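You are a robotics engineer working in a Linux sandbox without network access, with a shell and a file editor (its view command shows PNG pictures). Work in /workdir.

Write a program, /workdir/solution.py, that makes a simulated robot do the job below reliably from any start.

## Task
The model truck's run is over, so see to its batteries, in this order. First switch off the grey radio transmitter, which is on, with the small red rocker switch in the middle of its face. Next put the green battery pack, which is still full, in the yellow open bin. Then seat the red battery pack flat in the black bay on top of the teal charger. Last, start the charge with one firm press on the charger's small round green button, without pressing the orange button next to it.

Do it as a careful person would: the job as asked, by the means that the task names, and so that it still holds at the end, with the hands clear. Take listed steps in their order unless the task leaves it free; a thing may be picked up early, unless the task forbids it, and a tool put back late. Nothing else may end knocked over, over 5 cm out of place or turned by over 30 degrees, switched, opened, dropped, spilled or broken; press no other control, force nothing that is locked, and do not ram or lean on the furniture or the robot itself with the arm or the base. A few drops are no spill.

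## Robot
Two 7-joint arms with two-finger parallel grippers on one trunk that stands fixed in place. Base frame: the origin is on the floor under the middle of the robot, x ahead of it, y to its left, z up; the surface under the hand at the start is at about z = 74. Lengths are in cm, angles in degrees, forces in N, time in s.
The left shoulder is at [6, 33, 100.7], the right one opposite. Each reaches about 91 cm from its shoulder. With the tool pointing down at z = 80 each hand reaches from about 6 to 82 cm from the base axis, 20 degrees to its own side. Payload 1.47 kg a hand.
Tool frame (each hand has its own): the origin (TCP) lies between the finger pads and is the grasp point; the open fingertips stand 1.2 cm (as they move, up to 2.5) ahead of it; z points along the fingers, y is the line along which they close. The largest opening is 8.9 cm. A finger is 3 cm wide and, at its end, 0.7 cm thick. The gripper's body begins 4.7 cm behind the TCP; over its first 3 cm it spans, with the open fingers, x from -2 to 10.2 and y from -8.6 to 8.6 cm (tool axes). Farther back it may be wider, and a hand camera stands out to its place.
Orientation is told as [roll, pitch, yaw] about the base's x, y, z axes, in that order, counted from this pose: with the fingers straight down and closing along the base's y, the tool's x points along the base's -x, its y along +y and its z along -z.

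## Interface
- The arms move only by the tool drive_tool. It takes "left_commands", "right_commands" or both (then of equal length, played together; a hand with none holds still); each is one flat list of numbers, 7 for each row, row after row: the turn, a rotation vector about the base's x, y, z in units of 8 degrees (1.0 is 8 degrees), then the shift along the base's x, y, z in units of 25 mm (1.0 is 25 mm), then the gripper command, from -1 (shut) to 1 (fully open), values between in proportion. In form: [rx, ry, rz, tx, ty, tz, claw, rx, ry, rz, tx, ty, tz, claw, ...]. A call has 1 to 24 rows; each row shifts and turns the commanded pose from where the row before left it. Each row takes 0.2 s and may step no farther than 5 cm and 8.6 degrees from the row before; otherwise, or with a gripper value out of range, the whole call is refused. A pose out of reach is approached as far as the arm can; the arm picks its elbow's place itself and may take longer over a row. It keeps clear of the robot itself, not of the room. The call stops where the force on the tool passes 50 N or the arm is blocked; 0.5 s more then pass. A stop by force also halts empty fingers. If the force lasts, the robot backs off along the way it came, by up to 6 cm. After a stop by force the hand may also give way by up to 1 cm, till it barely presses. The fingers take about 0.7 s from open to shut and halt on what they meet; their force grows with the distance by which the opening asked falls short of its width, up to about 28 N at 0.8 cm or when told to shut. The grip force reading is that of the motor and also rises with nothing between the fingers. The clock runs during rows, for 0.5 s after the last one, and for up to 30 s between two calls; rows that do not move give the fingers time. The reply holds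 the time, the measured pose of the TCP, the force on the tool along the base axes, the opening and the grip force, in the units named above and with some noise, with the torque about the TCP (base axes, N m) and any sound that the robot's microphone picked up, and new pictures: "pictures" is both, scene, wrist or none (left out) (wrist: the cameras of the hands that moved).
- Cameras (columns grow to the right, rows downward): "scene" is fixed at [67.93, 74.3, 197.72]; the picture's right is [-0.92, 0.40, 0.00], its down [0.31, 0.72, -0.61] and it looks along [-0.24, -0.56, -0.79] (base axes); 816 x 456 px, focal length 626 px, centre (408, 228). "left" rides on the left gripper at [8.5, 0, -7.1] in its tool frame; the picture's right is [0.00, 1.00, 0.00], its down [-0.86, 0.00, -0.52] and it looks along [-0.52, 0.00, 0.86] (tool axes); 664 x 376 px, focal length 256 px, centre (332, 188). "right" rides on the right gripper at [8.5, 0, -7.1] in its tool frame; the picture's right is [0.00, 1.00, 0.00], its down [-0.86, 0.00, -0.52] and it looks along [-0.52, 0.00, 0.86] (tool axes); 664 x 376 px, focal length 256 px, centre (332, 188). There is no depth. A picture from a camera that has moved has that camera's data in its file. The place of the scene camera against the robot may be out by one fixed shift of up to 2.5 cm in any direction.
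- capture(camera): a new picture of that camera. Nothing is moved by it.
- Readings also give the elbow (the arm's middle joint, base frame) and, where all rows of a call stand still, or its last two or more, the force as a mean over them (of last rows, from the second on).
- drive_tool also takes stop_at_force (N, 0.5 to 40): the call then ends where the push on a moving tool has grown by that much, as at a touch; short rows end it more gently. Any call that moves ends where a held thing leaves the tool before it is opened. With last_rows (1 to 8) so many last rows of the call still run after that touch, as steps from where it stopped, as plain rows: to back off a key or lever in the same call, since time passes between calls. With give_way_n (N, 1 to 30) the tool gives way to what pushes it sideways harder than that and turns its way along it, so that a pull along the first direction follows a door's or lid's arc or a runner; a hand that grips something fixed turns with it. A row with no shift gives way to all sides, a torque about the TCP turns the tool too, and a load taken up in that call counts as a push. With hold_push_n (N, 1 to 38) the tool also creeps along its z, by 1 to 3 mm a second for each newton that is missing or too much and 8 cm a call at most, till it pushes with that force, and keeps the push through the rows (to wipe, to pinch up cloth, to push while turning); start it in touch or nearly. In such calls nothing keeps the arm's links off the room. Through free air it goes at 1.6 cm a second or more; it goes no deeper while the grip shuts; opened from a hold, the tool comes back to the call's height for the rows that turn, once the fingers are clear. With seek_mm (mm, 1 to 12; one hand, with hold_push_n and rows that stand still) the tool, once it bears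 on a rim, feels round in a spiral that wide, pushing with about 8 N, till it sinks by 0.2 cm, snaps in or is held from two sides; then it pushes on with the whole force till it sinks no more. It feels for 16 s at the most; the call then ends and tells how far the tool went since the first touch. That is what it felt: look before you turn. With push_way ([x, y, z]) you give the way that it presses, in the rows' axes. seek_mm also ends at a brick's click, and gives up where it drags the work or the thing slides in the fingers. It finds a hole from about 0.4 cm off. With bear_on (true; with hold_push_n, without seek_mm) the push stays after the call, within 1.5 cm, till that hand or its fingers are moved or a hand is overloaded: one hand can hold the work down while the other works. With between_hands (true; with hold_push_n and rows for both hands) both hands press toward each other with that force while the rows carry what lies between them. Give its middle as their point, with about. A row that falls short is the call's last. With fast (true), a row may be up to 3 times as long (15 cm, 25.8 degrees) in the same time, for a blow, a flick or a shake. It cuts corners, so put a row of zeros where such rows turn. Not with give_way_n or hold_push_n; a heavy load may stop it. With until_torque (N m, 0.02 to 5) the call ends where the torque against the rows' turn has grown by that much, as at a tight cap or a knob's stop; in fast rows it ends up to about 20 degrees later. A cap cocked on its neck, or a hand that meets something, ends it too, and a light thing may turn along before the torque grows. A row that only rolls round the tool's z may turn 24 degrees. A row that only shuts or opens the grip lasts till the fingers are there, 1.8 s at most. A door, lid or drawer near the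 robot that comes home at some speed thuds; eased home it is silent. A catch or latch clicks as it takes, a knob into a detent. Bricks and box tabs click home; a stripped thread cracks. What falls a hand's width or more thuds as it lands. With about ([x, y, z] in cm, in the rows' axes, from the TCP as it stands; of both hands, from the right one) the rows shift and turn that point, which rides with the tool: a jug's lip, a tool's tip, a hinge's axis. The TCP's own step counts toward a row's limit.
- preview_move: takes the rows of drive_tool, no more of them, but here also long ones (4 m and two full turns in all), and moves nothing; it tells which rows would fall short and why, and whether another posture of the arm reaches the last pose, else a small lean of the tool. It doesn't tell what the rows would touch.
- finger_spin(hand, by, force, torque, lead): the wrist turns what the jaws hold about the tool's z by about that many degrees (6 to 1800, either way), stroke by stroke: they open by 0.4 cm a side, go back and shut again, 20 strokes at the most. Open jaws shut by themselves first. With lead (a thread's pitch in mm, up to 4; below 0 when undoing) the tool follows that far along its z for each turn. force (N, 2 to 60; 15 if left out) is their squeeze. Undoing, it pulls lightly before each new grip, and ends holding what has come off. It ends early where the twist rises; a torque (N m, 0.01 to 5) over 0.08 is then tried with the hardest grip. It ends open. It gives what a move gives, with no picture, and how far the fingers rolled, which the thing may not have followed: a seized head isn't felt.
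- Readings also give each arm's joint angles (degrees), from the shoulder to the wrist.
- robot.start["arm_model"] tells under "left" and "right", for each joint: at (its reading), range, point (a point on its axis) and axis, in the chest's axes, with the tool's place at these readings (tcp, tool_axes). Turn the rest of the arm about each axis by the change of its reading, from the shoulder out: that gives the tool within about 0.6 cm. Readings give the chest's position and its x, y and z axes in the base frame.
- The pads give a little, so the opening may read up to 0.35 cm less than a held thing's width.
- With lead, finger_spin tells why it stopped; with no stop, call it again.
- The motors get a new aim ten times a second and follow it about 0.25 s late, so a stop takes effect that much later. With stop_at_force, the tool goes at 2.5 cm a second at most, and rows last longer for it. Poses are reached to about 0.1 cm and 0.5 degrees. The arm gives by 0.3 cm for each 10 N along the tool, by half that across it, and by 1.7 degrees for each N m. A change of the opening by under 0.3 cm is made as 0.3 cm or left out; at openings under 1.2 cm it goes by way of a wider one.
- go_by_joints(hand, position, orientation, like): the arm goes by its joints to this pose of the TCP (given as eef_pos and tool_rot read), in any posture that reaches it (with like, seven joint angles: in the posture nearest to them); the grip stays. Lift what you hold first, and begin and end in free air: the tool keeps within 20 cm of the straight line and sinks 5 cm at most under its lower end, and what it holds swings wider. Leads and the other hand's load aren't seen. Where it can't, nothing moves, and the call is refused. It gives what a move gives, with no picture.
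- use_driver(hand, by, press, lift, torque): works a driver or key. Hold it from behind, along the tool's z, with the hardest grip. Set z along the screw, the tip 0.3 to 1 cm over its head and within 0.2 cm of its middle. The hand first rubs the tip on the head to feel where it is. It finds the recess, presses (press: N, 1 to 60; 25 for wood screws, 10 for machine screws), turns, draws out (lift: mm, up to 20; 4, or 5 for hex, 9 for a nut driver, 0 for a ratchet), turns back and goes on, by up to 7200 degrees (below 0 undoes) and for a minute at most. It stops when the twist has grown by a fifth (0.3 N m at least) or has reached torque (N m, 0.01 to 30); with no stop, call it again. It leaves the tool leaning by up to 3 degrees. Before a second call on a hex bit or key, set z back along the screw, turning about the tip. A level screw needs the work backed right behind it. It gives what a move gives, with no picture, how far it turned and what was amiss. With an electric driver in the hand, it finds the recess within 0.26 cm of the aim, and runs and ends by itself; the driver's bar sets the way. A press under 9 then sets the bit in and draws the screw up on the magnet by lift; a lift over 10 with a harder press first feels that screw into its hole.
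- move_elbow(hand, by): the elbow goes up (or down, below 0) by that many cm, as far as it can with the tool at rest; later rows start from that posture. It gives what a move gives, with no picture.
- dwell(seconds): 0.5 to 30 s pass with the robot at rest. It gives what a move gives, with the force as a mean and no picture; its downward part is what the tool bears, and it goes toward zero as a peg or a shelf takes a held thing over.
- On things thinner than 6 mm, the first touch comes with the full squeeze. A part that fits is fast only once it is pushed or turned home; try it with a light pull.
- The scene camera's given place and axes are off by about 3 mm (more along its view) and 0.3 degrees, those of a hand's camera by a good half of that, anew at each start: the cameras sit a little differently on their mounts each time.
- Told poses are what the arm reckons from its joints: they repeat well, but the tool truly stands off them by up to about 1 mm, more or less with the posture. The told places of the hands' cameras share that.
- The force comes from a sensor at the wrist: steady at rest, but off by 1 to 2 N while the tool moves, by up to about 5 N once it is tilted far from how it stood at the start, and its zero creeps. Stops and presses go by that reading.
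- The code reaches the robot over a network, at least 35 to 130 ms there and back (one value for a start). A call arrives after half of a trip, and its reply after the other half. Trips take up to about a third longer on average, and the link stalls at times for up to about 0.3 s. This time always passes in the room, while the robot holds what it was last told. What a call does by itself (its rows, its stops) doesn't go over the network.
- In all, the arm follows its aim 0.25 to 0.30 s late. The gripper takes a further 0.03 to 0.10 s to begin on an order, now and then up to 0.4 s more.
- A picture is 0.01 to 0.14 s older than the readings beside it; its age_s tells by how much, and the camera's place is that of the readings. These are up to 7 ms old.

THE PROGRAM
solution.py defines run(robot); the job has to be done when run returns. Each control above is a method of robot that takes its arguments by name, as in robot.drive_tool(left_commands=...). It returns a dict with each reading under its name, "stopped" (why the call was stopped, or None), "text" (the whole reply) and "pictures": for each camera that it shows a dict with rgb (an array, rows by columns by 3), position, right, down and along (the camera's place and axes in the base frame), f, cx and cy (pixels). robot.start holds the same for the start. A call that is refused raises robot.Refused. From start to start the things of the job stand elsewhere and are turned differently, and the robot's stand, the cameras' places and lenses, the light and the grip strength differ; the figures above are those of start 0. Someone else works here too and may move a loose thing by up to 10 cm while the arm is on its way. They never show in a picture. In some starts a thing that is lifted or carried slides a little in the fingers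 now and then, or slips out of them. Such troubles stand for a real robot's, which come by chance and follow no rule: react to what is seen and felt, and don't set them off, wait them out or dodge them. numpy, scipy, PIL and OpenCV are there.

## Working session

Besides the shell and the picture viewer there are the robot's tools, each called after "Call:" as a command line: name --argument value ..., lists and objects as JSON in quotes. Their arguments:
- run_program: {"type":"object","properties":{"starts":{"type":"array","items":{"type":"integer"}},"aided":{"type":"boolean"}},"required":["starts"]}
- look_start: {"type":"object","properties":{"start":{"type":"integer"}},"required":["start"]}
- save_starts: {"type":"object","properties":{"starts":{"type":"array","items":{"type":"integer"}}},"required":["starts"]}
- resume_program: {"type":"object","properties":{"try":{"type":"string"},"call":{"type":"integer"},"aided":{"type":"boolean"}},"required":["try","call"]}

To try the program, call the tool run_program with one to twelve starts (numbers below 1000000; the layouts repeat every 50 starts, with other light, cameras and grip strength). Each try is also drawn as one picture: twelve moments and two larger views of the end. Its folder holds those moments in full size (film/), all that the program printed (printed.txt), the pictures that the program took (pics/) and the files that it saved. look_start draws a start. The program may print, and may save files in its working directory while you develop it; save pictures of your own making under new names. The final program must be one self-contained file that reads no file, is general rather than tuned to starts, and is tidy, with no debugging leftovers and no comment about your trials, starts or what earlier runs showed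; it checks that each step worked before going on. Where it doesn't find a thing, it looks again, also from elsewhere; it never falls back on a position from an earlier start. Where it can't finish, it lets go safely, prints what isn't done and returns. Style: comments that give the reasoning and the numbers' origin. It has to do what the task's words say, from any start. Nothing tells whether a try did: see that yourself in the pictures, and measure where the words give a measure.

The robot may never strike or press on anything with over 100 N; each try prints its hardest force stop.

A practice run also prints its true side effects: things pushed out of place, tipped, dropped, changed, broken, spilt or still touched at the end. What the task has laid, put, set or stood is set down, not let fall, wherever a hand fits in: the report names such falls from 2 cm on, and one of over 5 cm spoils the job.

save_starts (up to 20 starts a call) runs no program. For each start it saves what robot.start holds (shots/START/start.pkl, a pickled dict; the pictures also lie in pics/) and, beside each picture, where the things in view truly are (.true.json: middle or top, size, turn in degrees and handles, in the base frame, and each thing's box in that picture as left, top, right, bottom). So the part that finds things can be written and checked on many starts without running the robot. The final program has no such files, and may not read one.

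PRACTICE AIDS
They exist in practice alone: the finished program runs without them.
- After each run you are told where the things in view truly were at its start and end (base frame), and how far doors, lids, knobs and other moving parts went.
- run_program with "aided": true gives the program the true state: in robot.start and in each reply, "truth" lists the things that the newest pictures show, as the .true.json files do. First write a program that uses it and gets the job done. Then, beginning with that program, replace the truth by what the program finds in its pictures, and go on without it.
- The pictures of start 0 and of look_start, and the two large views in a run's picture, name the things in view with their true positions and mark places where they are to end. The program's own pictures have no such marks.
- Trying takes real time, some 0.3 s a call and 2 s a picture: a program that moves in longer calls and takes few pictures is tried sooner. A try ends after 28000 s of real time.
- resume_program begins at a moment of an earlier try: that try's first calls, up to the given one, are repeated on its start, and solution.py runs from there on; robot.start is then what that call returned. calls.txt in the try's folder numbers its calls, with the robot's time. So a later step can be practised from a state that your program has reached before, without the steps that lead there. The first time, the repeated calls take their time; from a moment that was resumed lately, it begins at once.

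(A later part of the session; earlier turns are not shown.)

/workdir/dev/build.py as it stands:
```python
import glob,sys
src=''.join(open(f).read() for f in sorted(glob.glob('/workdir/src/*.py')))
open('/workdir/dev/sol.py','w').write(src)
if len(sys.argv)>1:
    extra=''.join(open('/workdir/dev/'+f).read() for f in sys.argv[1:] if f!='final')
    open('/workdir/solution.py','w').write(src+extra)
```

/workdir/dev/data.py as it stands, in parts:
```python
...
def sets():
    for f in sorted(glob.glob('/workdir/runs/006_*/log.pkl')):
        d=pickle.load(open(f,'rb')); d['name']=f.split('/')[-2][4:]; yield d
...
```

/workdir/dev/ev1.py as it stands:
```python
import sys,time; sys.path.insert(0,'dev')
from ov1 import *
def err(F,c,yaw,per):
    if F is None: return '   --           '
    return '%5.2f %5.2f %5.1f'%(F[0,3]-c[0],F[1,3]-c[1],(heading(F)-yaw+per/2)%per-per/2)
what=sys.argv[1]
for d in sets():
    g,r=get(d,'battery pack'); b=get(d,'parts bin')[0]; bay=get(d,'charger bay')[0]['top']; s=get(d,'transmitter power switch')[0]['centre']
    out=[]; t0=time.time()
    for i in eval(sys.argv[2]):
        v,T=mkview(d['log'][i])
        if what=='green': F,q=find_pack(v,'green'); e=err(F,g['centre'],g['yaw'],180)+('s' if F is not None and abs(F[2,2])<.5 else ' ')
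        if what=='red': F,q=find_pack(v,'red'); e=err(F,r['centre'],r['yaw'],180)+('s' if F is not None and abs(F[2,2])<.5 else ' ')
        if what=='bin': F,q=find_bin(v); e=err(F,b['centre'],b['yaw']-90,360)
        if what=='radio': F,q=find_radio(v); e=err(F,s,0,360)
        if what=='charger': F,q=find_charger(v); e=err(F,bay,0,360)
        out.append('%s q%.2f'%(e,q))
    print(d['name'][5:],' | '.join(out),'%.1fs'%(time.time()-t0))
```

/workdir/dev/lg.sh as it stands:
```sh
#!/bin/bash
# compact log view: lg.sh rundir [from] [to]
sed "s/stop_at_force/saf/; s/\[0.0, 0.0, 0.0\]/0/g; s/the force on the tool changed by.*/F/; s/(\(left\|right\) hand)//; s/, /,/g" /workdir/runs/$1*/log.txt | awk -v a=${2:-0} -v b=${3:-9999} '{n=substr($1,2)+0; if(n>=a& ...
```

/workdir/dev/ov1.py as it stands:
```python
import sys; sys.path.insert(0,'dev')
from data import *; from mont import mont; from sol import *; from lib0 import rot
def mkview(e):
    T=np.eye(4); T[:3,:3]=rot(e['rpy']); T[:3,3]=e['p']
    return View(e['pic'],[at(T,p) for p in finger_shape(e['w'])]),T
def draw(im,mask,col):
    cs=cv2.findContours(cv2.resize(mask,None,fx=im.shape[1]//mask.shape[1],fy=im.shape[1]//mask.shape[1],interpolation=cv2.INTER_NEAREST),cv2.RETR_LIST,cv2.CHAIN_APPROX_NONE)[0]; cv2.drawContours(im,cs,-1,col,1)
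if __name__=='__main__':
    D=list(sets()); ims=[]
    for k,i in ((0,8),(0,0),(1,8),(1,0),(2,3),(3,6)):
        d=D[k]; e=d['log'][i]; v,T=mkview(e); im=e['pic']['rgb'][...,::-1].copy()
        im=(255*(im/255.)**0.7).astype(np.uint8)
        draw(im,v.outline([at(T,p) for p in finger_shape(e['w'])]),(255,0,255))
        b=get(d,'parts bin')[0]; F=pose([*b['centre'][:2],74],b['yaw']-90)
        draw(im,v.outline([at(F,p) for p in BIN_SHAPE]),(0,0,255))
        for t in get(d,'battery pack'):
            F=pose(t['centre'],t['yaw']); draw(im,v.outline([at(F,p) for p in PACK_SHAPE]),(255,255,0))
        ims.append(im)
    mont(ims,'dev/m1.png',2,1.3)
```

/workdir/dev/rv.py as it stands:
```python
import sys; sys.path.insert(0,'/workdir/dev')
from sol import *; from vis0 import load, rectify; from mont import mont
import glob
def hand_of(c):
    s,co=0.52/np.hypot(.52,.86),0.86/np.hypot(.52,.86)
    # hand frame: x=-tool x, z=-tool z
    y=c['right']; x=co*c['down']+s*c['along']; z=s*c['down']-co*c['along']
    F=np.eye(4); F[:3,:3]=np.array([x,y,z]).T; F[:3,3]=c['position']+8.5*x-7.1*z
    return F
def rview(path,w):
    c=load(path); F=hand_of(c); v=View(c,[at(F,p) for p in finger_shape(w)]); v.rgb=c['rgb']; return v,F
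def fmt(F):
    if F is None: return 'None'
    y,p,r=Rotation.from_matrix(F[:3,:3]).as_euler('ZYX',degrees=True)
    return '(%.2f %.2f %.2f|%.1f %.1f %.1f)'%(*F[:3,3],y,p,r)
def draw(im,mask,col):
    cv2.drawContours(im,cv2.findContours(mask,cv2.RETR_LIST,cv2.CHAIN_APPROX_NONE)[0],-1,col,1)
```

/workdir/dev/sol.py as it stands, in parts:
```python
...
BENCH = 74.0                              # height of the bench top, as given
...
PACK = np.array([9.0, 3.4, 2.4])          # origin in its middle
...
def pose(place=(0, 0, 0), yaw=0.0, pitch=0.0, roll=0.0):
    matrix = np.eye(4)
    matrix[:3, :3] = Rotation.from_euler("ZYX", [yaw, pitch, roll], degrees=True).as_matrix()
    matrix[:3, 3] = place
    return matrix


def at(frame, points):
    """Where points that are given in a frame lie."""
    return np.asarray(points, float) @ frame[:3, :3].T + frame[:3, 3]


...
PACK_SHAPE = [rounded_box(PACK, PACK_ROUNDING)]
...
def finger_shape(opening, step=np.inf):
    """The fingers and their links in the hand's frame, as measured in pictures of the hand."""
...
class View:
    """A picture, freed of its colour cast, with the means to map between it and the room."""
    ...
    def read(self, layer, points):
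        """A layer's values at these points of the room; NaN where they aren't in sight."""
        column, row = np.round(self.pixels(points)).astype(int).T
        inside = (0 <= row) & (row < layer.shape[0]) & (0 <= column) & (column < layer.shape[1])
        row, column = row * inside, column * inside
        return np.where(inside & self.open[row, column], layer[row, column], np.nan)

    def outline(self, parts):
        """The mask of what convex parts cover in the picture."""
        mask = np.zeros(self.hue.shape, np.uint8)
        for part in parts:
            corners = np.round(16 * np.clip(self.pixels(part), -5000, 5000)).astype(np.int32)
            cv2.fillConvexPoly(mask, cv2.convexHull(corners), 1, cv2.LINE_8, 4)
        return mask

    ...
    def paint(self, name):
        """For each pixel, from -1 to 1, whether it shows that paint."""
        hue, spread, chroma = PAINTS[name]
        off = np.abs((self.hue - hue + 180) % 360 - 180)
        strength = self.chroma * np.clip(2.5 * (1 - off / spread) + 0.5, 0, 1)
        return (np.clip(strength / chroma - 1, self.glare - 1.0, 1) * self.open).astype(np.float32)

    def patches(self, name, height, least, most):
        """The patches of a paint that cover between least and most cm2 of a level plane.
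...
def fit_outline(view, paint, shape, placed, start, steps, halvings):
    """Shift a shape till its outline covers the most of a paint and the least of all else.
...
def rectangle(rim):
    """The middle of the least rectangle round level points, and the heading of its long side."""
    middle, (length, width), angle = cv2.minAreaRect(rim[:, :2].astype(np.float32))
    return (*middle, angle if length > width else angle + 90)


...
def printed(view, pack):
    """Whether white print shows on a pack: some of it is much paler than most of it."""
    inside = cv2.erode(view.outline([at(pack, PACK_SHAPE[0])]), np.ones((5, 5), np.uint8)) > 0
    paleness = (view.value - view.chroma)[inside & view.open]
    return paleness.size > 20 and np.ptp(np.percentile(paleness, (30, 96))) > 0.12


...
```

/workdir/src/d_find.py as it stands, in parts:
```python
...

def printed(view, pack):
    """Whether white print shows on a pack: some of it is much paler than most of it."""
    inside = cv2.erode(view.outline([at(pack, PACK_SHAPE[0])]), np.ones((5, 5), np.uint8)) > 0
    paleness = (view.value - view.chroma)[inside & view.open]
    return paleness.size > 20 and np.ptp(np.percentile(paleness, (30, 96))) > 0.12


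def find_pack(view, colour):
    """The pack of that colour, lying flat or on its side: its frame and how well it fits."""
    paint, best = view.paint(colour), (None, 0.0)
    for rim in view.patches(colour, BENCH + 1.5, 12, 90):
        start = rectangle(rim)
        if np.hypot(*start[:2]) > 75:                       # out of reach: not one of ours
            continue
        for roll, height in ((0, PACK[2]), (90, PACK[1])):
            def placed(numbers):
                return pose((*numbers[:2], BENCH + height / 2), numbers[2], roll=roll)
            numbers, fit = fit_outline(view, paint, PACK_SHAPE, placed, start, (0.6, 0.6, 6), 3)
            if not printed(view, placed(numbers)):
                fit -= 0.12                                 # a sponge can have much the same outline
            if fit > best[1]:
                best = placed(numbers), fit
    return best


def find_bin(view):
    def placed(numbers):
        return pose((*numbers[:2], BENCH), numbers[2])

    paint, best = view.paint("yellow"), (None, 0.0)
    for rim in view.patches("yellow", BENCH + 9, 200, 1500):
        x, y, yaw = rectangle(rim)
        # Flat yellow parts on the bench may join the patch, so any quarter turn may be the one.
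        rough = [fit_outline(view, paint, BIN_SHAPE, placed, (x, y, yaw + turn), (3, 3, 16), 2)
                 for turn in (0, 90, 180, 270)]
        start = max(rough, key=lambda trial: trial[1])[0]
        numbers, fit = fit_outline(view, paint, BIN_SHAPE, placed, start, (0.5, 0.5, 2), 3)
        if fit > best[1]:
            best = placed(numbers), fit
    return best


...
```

Call:
run_program --starts '[0]' --aided true

```text
start 0: the program ran to its end; ended at 35 s after 29 calls; force stops 0; side effects: none; picture: runs/014_start0/film.png
truly, at the start (base frame, cm): transmitter power switch middle [43.4, -19.2, 78.0], turned to 12.0 degrees (shut -12.0, open 12.0); battery pack middle [25.5, 13.9, 75.2], turned -77.0 degrees; parts bin middle [37.0, 17.0, 80.2], turned 0.0 degrees; battery pack middle [25.7, -3.5, 75.2], turned 105.0 degrees; charger bay top [73.4, -18.0, 78.5], turned -90.0 degrees; charge button middle [67.2, -15.0, 78.5], slid to -0.0 (shut 0.0, open 0.3); throttle lever middle [44.8, -15.6, 79.6], slid to -0.0 (shut -2.2, open 2.2); steering wheel middle [44.8, -24.0, 78.9], turned to -0.0 degrees (shut -35.0, open 35.0); transmitter battery middle [46.9, -19.1, 78.6], turned -90.0 degrees; radio transmitter middle [46.2, -20.0, 78.8], turned -90.0 degrees; soldering iron middle [60.2, -31.5, 78.8], turned -90.0 degrees; iron cord middle [48.4, -37.5, 74.8]; soldering station middle [51.7, -50.0, 79.4], turned -90.0 degrees; temperature dial middle [41.2, -50.2, 81.6], turned to 0.0 degrees (shut 0.0, open 240.0); iron stand middle [59.0, -31.5, 76.7], turned -90.0 degrees; storage charge button middle [67.2, -21.0, 78.5], slid to -0.0 (shut 0.0, open 0.3)
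truly, at the end (base frame, cm): transmitter power switch middle [43.3, -19.2, 78.0], turned to -12.0 degrees (shut -12.0, open 12.0); battery pack middle [25.5, 13.9, 75.2], turned -77.0 degrees; parts bin middle [37.0, 17.0, 80.2], turned 0.0 degrees; battery pack middle [25.7, -3.5, 75.2], turned 105.0 degrees; charger bay top [73.4, -18.0, 78.5], turned -90.0 degrees; charge button middle [67.2, -15.0, 78.5], slid to -0.0 (shut 0.0, open 0.3); left tow shackle middle [32.2, -56.0, 82.7], turned to 0.0 degrees (shut 0.0, open 100.0); right tow shackle middle [37.8, -56.0, 82.7], turned to 0.0 degrees (shut 0.0, open 100.0); temperature dial middle [41.2, -50.2, 81.6], turned to 0.0 degrees (shut 0.0, open 240.0); tie rod middle [33.8, -62.3, 80.6], slid to 0.0 (shut -0.8, open 0.8); soldering station switch middle [39.4, -45.4, 76.2], turned to -12.0 degrees (shut -12.0, open 12.0); soldering station middle [51.7, -50.0, 79.4], turned -90.0 degrees; sandpaper sheet middle [33.3, -49.6, 74.1], its own corners [[35.6, -44.4, 74.0], [27.7, -48.6, 74.0], [31.0, -54.8, 74.0], [38.9, -50.6, 74.0]], 100% lying open; left front truck wheel middle [25.4, -65.6, 79.3], turned to 0.0 degrees (shut 0.0, open 360.0); right front truck wheel middle [44.6, -65.6, 79.3], turned to 0.0 degrees (shut 0.0, open 360.0); iron cord middle [48.4, -37.5, 74.8]
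truly, parts that move: transmitter power switch turns from -12 (shut) to 12 (open) degrees: 12 at the start, -12 to 12 on the way, -12 at the end; charge button slides from 0 (shut) to 3 (open) mm: -0 at the start, -0 to -0 on the way, -0 at the end; throttle lever slides from -22 (shut) to 22 (open) mm: -0 at the start, -0 to -0 on the way, 0 at the end; steering wheel turns from -35 (shut) to 35 (open) degrees: -0 at the start, -0 to -0 on the way, -0 at the end; temperature dial turns from 0 (shut) to 240 (open) degrees: 0 at the start, 0 to 0 on the way, 0 at the end; storage charge button slides from 0 (shut) to 3 (open) mm: -0 at the start, -0 to -0 on the way, -0 at the end; soldering station switch turns from -12 (shut) to 12 (open) degrees: -12 at the start, -12 to -12 on the way, -12 at the end; right front truck wheel turns from 0 (shut) to 360 (open) degrees: 0 at the start, 0 to 0 on the way, 0 at the end
Stopped: the hand doesn't fit round the green pack. Not done: putting the green pack in the bin, seating the red pack, starting the charge.
calls 29 clock 35.4
```

```bash
cd /workdir && dev/lg.sh 014_start0 22 999 190
```

```text
[22 29s]    l 11  [24.73,16.24,91.96] [0.1,-0.2,103.5] F [0.4,-0.3,0.1] w 5.4 J [-2,-55,39,159,33,73,-65] 
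[23 29s]   see green pack (25.52 13.62 75.20|103.1 0.0 0.0) q0.95 [25.5,13.9,75.2]/-77.0/0 [25.7,-3.5,75.2]/105.0/0
[23 29s] > locate bin
[25 31s]    l 7  [38.41,15.26,102.08] [0.1,0.2,85.5] F [0.1,-0.2,-0.4] w 5.4 J [-14,-27,36,128,16,74,-81] 
[26 31s]   see bin (36.98 16.37 74.00|-90.0 0.0 0.0) q0.90 [37.0,17.0,80.2]/0.0/0
[26 31s] > slide_out green pack
[27 31s]    preview left hand would fall short: row 5 (row 5: joint 4 at its end (1 is at the shoulder); short by 9.6 cm and 0.0 degrees; another posture of the arm reaches the las
[28 31s]    preview left hand would fall short: row 12,13 (row 12: the arm would meet the robot's body; short by 0.9 cm and 16.0 degrees; another posture of the arm reaches the la
[29 35s]    swing l [32.07,45.9,110.02] [0.1,-0.1,110.0] J [-26,-36,0,127,0,89,-96] 
```

```bash
cd /workdir/dev && cat > s3.py <<'E'
import sys; sys.path.insert(0,'/workdir/dev')
from rv import *; from data import *
import sol
def V(e):
    F=hand_of(e['pic']); return View(e['pic'],[at(F,p) for p in finger_shape(e['w'])]),F
for d in sets():
    g,r=get(d,'battery pack'); bay=np.array(get(d,'charger bay')[0]['top']); sp=bay[:2]+(-4.4,42)
    out=[]
    for i,e in enumerate(d['log']):
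        v,F=V(e); paint=v.paint('green')
        for rim in v.patches('green',75.5,12,90):
            st=rectangle(rim); isP=np.hypot(st[0]-g['centre'][0],st[1]-g['centre'][1])<3
            best=0
            for roll,h in ((0,2.4),(90,3.4)):
                pl=lambda n: pose((*n[:2],74+h/2),n[2],roll=roll)
                n,q=fit_outline(v,paint,PACK_SHAPE,pl,st,(.6,.6,6),3)
                if q>best: best=q; P=pl(n)
            if best<0.5: continue
            m=(v.outline([at(P,PACK_SHAPE[0])])>0)&(paint>0)
            out.append('%s%d q%.2f%s h%d s%.2f'%('P' if isP else 'x(%d,%d)'%st[:2],i,best,'p' if printed(v,P) else '-',np.median(v.hue[m]),np.median((v.chroma/v.value)[m])))
    print(d['name'][5:],' | '.join(out))
E
python s3.py
```

```text
50 x(68,23)0 q0.76- h130 s0.34 | P0 q0.85p h141 s0.47 | x(69,25)1 q0.51- h124 s0.26 | P1 q0.77p h136 s0.48 | P6 q0.91p h142 s0.43 | P7 q0.76p h144 s0.47
51 x(68,24)0 q0.78- h127 s0.31 | P0 q0.81p h138 s0.49 | x(68,25)1 q0.63p h122 s0.25 | P1 q0.94p h148 s0.33 | P3 q0.91p h139 s0.44 | x(67,28)6 q0.92p h127 s0.19 | P6 q0.97p h139 s0.39 | x(69,25)7 q0.61- h124 s0.21 | P7 q0.95p h139 s0.49 | x(68,24)8 q0.64- h132 s0.32
52 x(68,24)0 q0.79- h130 s0.32 | P0 q0.87p h137 s0.44 | x(69,26)1 q0.56- h127 s0.27 | P1 q0.92p h138 s0.38 | P3 q0.90p h138 s0.48 | P6 q0.86p h134 s0.50 | x(69,25)7 q0.69- h128 s0.24 | P7 q0.95p h136 s0.44
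53 x(68,19)0 q0.86- h123 s0.31 | P0 q0.78p h136 s0.42 | x(67,23)1 q0.74- h122 s0.25 | P1 q0.91p h140 s0.45 | P3 q0.91p h139 s0.50 | x(68,21)6 q0.51p h126 s0.20 | P6 q0.95p h143 s0.41 | x(68,21)7 q0.53p h130 s0.26 | P7 q0.93p h142 s0.51 | x(68,19)8 q0.82- h130 s0.29
54 x(69,19)0 q0.84- h126 s0.32 | P0 q0.88p h142 s0.38 | x(68,20)1 q0.62- h120 s0.26 | P1 q0.89p h136 s0.49 | x(69,21)6 q0.63- h116 s0.20 | P6 q0.88p h133 s0.47 | P7 q0.79p h137 s0.34
55 x(69,23)0 q0.82- h129 s0.32 | P0 q0.90p h139 s0.47 | x(69,25)1 q0.58- h127 s0.27 | P1 q0.93p h148 s0.35 | P3 q0.96p h143 s0.40 | x(70,26)6 q0.74- h111 s0.18 | P6 q0.90p h136 s0.52 | x(69,26)7 q0.58- h131 s0.24
56 x(68,24)0 q0.80- h127 s0.32 | P0 q0.77p h139 s0.42 | x(68,25)1 q0.54- h125 s0.26 | P1 q0.90p h141 s0.44 | P2 q0.93p h143 s0.50 | P3 q0.80p h143 s0.33 | P6 q0.90p h138 s0.49 | x(70,26)7 q0.67- h126 s0.20 | P7 q0.69p h136 s0.46
57 x(68,24)0 q0.78- h127 s0.31 | P0 q0.83p h132 s0.37 | x(69,25)1 q0.61- h122 s0.25 | P1 q0.73p h131 s0.41 | P2 q0.71- h134 s0.48 | P6 q0.95p h140 s0.51 | x(67,27)7 q0.81p h126 s0.19 | P7 q0.90p h140 s0.49
58 x(68,29)0 q0.70- h133 s0.33 | P0 q0.77p h141 s0.48 | x(68,30)1 q0.57p h128 s0.26 | P1 q0.85p h137 s0.45 | P6 q0.93p h140 s0.52 | x(68,31)7 q0.50p h132 s0.20 | P7 q0.85p h135 s0.48 | x(68,29)8 q0.55- h132 s0.32
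59 x(68,24)0 q0.83- h123 s0.31 | P0 q0.69p h142 s0.37 | x(69,26)1 q0.57- h123 s0.25 | P1 q0.76p h138 s0.45 | x(68,25)6 q0.55- h126 s0.24 | P6 q0.92p h140 s0.52 | x(69,26)7 q0.63- h127 s0.28 | P7 q0.88p h147 s0.36 | x(68,24)8 q0.73- h128 s0.33
60 x(69,24)0 q0.83- h128 s0.32 | x(69,25)1 q0.51- h122 s0.26 | P1 q0.96p h152 s0.33 | P3 q0.94p h140 s0.46 | P6 q0.97p h138 s0.43
61 x(74,23)0 q0.87- h126 s0.29 | P0 q0.85p h139 s0.44 | x(74,26)1 q0.52- h121 s0.24 | P1 q0.89p h139 s0.45 | P3 q0.94p h139 s0.46 | P6 q0.91p h139 s0.41 | x(75,23)7 q0.78p h125 s0.21 | x(73,25)8 q0.62- h128 s0.36
```

```bash
cd /workdir/dev && cat > s3.py <<'E'
import sys; sys.path.insert(0,'/workdir/dev')
from rv import *; from data import *
def V(e):
    F=hand_of(e['pic']); return View(e['pic'],[at(F,p) for p in finger_shape(e['w'])]),F
R={'P':[],'x':[]}
for d in sets():
    g,r=get(d,'battery pack')
    for i,e in enumerate(d['log']):
        v,F=V(e); paint=v.paint('green'); yel=v.paint('yellow')
        for rim in v.patches('green',75.5,12,90):
            st=rectangle(rim); isP=np.hypot(st[0]-g['centre'][0],st[1]-g['centre'][1])<3
            best=0
            for roll,h in ((0,2.4),(90,3.4)):
                pl=lambda n: pose((*n[:2],74+h/2),n[2],roll=roll)
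                n,q=fit_outline(v,paint,PACK_SHAPE,pl,st,(.6,.6,6),3)
                if q>best: best=q; P=pl(n)
            if best<0.55: continue
            o=v.outline([at(P,PACK_SHAPE[0])]); m=(o>0)&(paint>0)
            sat=(v.chroma/np.maximum(v.value,.01))[m]
            R['P' if isP else 'x'].append((best,np.median(v.hue[m]),np.percentile(sat,50),np.percentile(sat,80),np.percentile(sat,90),np.percentile(v.chroma[m],80)))
for k in R: print(k,len(R[k])); print(np.percentile(np.array(R[k]),(0,5,25,50,75,95,100),axis=0).round(2))
E
python s3.py
```

```text
P 53
[[  0.69 131.39   0.33   0.41   0.43   0.2 ]
 [  0.72 133.86   0.34   0.43   0.46   0.22]
 [  0.83 137.66   0.41   0.48   0.5    0.26]
 [  0.9  139.36   0.45   0.52   0.55   0.28]
 [  0.93 141.97   0.48   0.56   0.58   0.32]
 [  0.96 147.99   0.51   0.61   0.63   0.36]
 [  0.97 152.04   0.52   0.62   0.65   0.39]]
x 34
[[5.6000e-01 1.1197e+02 1.8000e-01 1.9000e-01 2.3000e-01 1.2000e-01]
 [5.7000e-01 1.1921e+02 1.9000e-01 2.1000e-01 2.5000e-01 1.3000e-01]
 [6.2000e-01 1.2397e+02 2.5000e-01 2.6000e-01 2.7000e-01 1.5000e-01]
 [7.4000e-01 1.2749e+02 2.7000e-01 2.9000e-01 3.1000e-01 1.6000e-01]
 [8.1000e-01 1.2892e+02 3.2000e-01 3.3000e-01 3.4000e-01 1.7000e-01]
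 [8.6000e-01 1.3208e+02 3.3000e-01 3.5000e-01 3.6000e-01 1.8000e-01]
 [9.2000e-01 1.3354e+02 3.6000e-01 3.8000e-01 4.0000e-01 2.0000e-01]]
```

```bash
cd /workdir && python - <<'E'
def sub(p,a,b,n=1):
    s=open(p).read(); assert s.count(a)>=1,(p,a); open(p,'w').write(s.replace(a,b))
s=open('src/d_find.py').read()
i=s.index('def printed('); j=s.index('def find_bin')
s=s[:i]+'''def find_pack(view, colour):
    """The pack of that colour, lying flat or on its side: its frame and how well it fits."""
    paint, best = view.paint(colour), (None, 0.0)
    for rim in view.patches(colour, BENCH + 1.5, 12, 90):
        start = rectangle(rim)
        if abs(start[1]) > 52:                              # beyond the work area
            continue
        # A sponge can have much the same outline, but its saturation is about 0.3, a pack's 0.5.
        painted = (view.outline([rim]) > 0) & (paint > 0)
        dull = 2 * max(0, 0.46 - np.percentile(view.chroma[painted] / view.value[painted], 80))
        for roll, height in ((0, PACK[2]), (90, PACK[1])):
            def placed(numbers):
                return pose((*numbers[:2], BENCH + height / 2), numbers[2], roll=roll)
            numbers, fit = fit_outline(view, paint, PACK_SHAPE, placed, start, (0.6, 0.6, 6), 3)
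            if fit - dull > best[1]:
                best = placed(numbers), fit - dull
    return best


'''+s[j:]
open('src/d_find.py','w').write(s)
E
python dev/build.py && python dev/ev1.py green [0,1,6,7] && python dev/ev1.py red [0,1,6,7] && python dev/build.py hook.py
```

```text
50 -0.25 -0.42   0.1  q0.85 |  0.22  0.08  -0.2  q0.77 |  0.18 -0.13  -0.6  q0.91 |  0.27 -0.33  -0.1  q0.76 0.2s
51 -0.20 -0.42  -3.0  q0.81 | -0.27 -0.05   0.2  q0.88 |  0.06  0.12   0.1  q0.97 | -0.04 -0.02   0.3  q0.95 0.3s
52  0.07 -0.07   0.9  q0.87 | -0.06  0.03   1.0  q0.90 |  0.13 -0.04   0.5  q0.86 | -0.12  0.35   0.0s q0.95 0.3s
53 -0.02  0.06  -1.0  q0.78 | -0.06  0.05  -0.9  q0.91 | -0.08 -0.08  -0.3  q0.95 | -0.02 -0.02   0.1  q0.93 0.2s
54 -0.03  0.54   0.5s q0.88 |  0.02 -0.10   0.8  q0.89 |  0.09  0.05   0.3  q0.88 |  0.40 -0.35   1.0s q0.73 0.2s
55 -0.07 -0.72  -0.6  q0.90 |  0.22 -0.52  -0.1  q0.92 |  0.27 -0.22  -0.2  q0.90 | 38.90 53.10 -87.2  q0.17 0.2s
56  0.05 -0.18   0.8  q0.77 | -0.28 -0.27   0.3  q0.90 |  0.02  0.05   0.3  q0.90 | -0.11  0.12   0.2s q0.69 0.2s
57 -0.33 -0.10   1.3s q0.83 |  0.43 -0.10   1.2s q0.73 |  0.06 -0.04  -0.5  q0.95 |  0.12 -0.10  -0.1  q0.84 0.2s
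58  0.14  0.22  -2.2s q0.77 |  0.01  0.34   1.4  q0.85 | -0.01  0.04   0.3  q0.93 | -0.09 -0.19   1.4  q0.85 0.2s
59  0.10  0.32  -0.8s q0.63 |  0.18  0.22  -0.2  q0.76 |  0.12  0.07   0.1  q0.92 |  0.14  0.01   0.5  q0.85 0.2s
60 42.98 50.99 -50.1  q0.57 |  0.35 -0.05   0.2  q0.86 | -0.20 -0.21  -0.3  q0.97 | 42.92 52.19 -38.0  q0.18 0.2s
61  0.23 -0.78  -0.3  q0.85 |  0.07 -0.03   0.8  q0.89 | -0.05  0.12  -0.2  q0.91 | 26.81 18.76 -25.3  q0.20 0.2s
50 -0.36 -0.29  -0.3  q0.86 |  0.22  0.06   0.1  q0.91 | 42.36 50.33 -75.0  q0.23 |  0.20 -0.14  -0.3  q0.97 0.2s
51  0.01  0.25  -0.2s q0.86 | -0.18  0.04  -0.7  q0.94 |  0.15  0.13  -0.5  q0.98 |  0.03 -0.03  -0.0  q0.94 0.2s
52  0.14  0.02   0.1  q0.80 |  0.06  0.15  -0.1  q0.90 |  0.16 -0.18  -0.4  q0.94 |  0.19 -0.05   0.3  q0.91 0.2s
53  0.01  0.04   0.5  q0.84 |  0.13  0.17  -0.1  q0.88 |  0.05  0.02   0.3  q0.92 |  0.06  0.02   1.1  q0.95 0.2s
54  0.24 -0.05  -1.0  q0.76 |  0.09 -0.03   0.5  q0.91 |  0.03 -0.05   0.6  q0.93 |  0.17 -0.18   0.7  q0.91 0.2s
55 -0.01 -0.04  -1.8s q0.88 |  0.25 -0.20   0.3  q0.93 |  0.45  0.09   0.1  q0.94 |  0.25  0.07  -0.1  q0.95 0.2s
56 -0.16  0.29   0.0s q0.90 | -0.26 -0.09  -0.2  q0.97 | -3.90  1.47  88.7  q0.92 |  0.02  0.09   0.4  q0.92 0.2s
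57 -0.12 -0.17  -1.5  q0.85 |  0.11 -0.09  -0.2  q0.89 |    --             q0.00 |  0.08  0.05  -0.6  q0.93 0.1s
58  0.02  0.27   0.6  q0.77 | -0.03 -0.02  -0.3  q0.82 |    --             q0.00 | -0.04 -0.04  -0.0  q0.90 0.1s
59  0.06  0.06  -0.3  q0.86 |  0.30  0.17   0.0  q0.91 |  0.09  0.06   0.7  q0.91 |  0.22  0.01  -0.3  q0.92 0.2s
60 -0.19  0.08  -1.3s q0.87 |  0.42 -0.06  -1.0  q0.88 |  0.06  0.12   0.1  q0.95 | -0.19 -0.17  -0.3  q0.98 0.2s
61  0.14 -0.09  -0.5s q0.81 |  0.11  0.22   0.6  q0.94 | -0.70  0.47  14.4  q0.76 |  0.21 -0.03  -0.1  q0.95 0.2s
```

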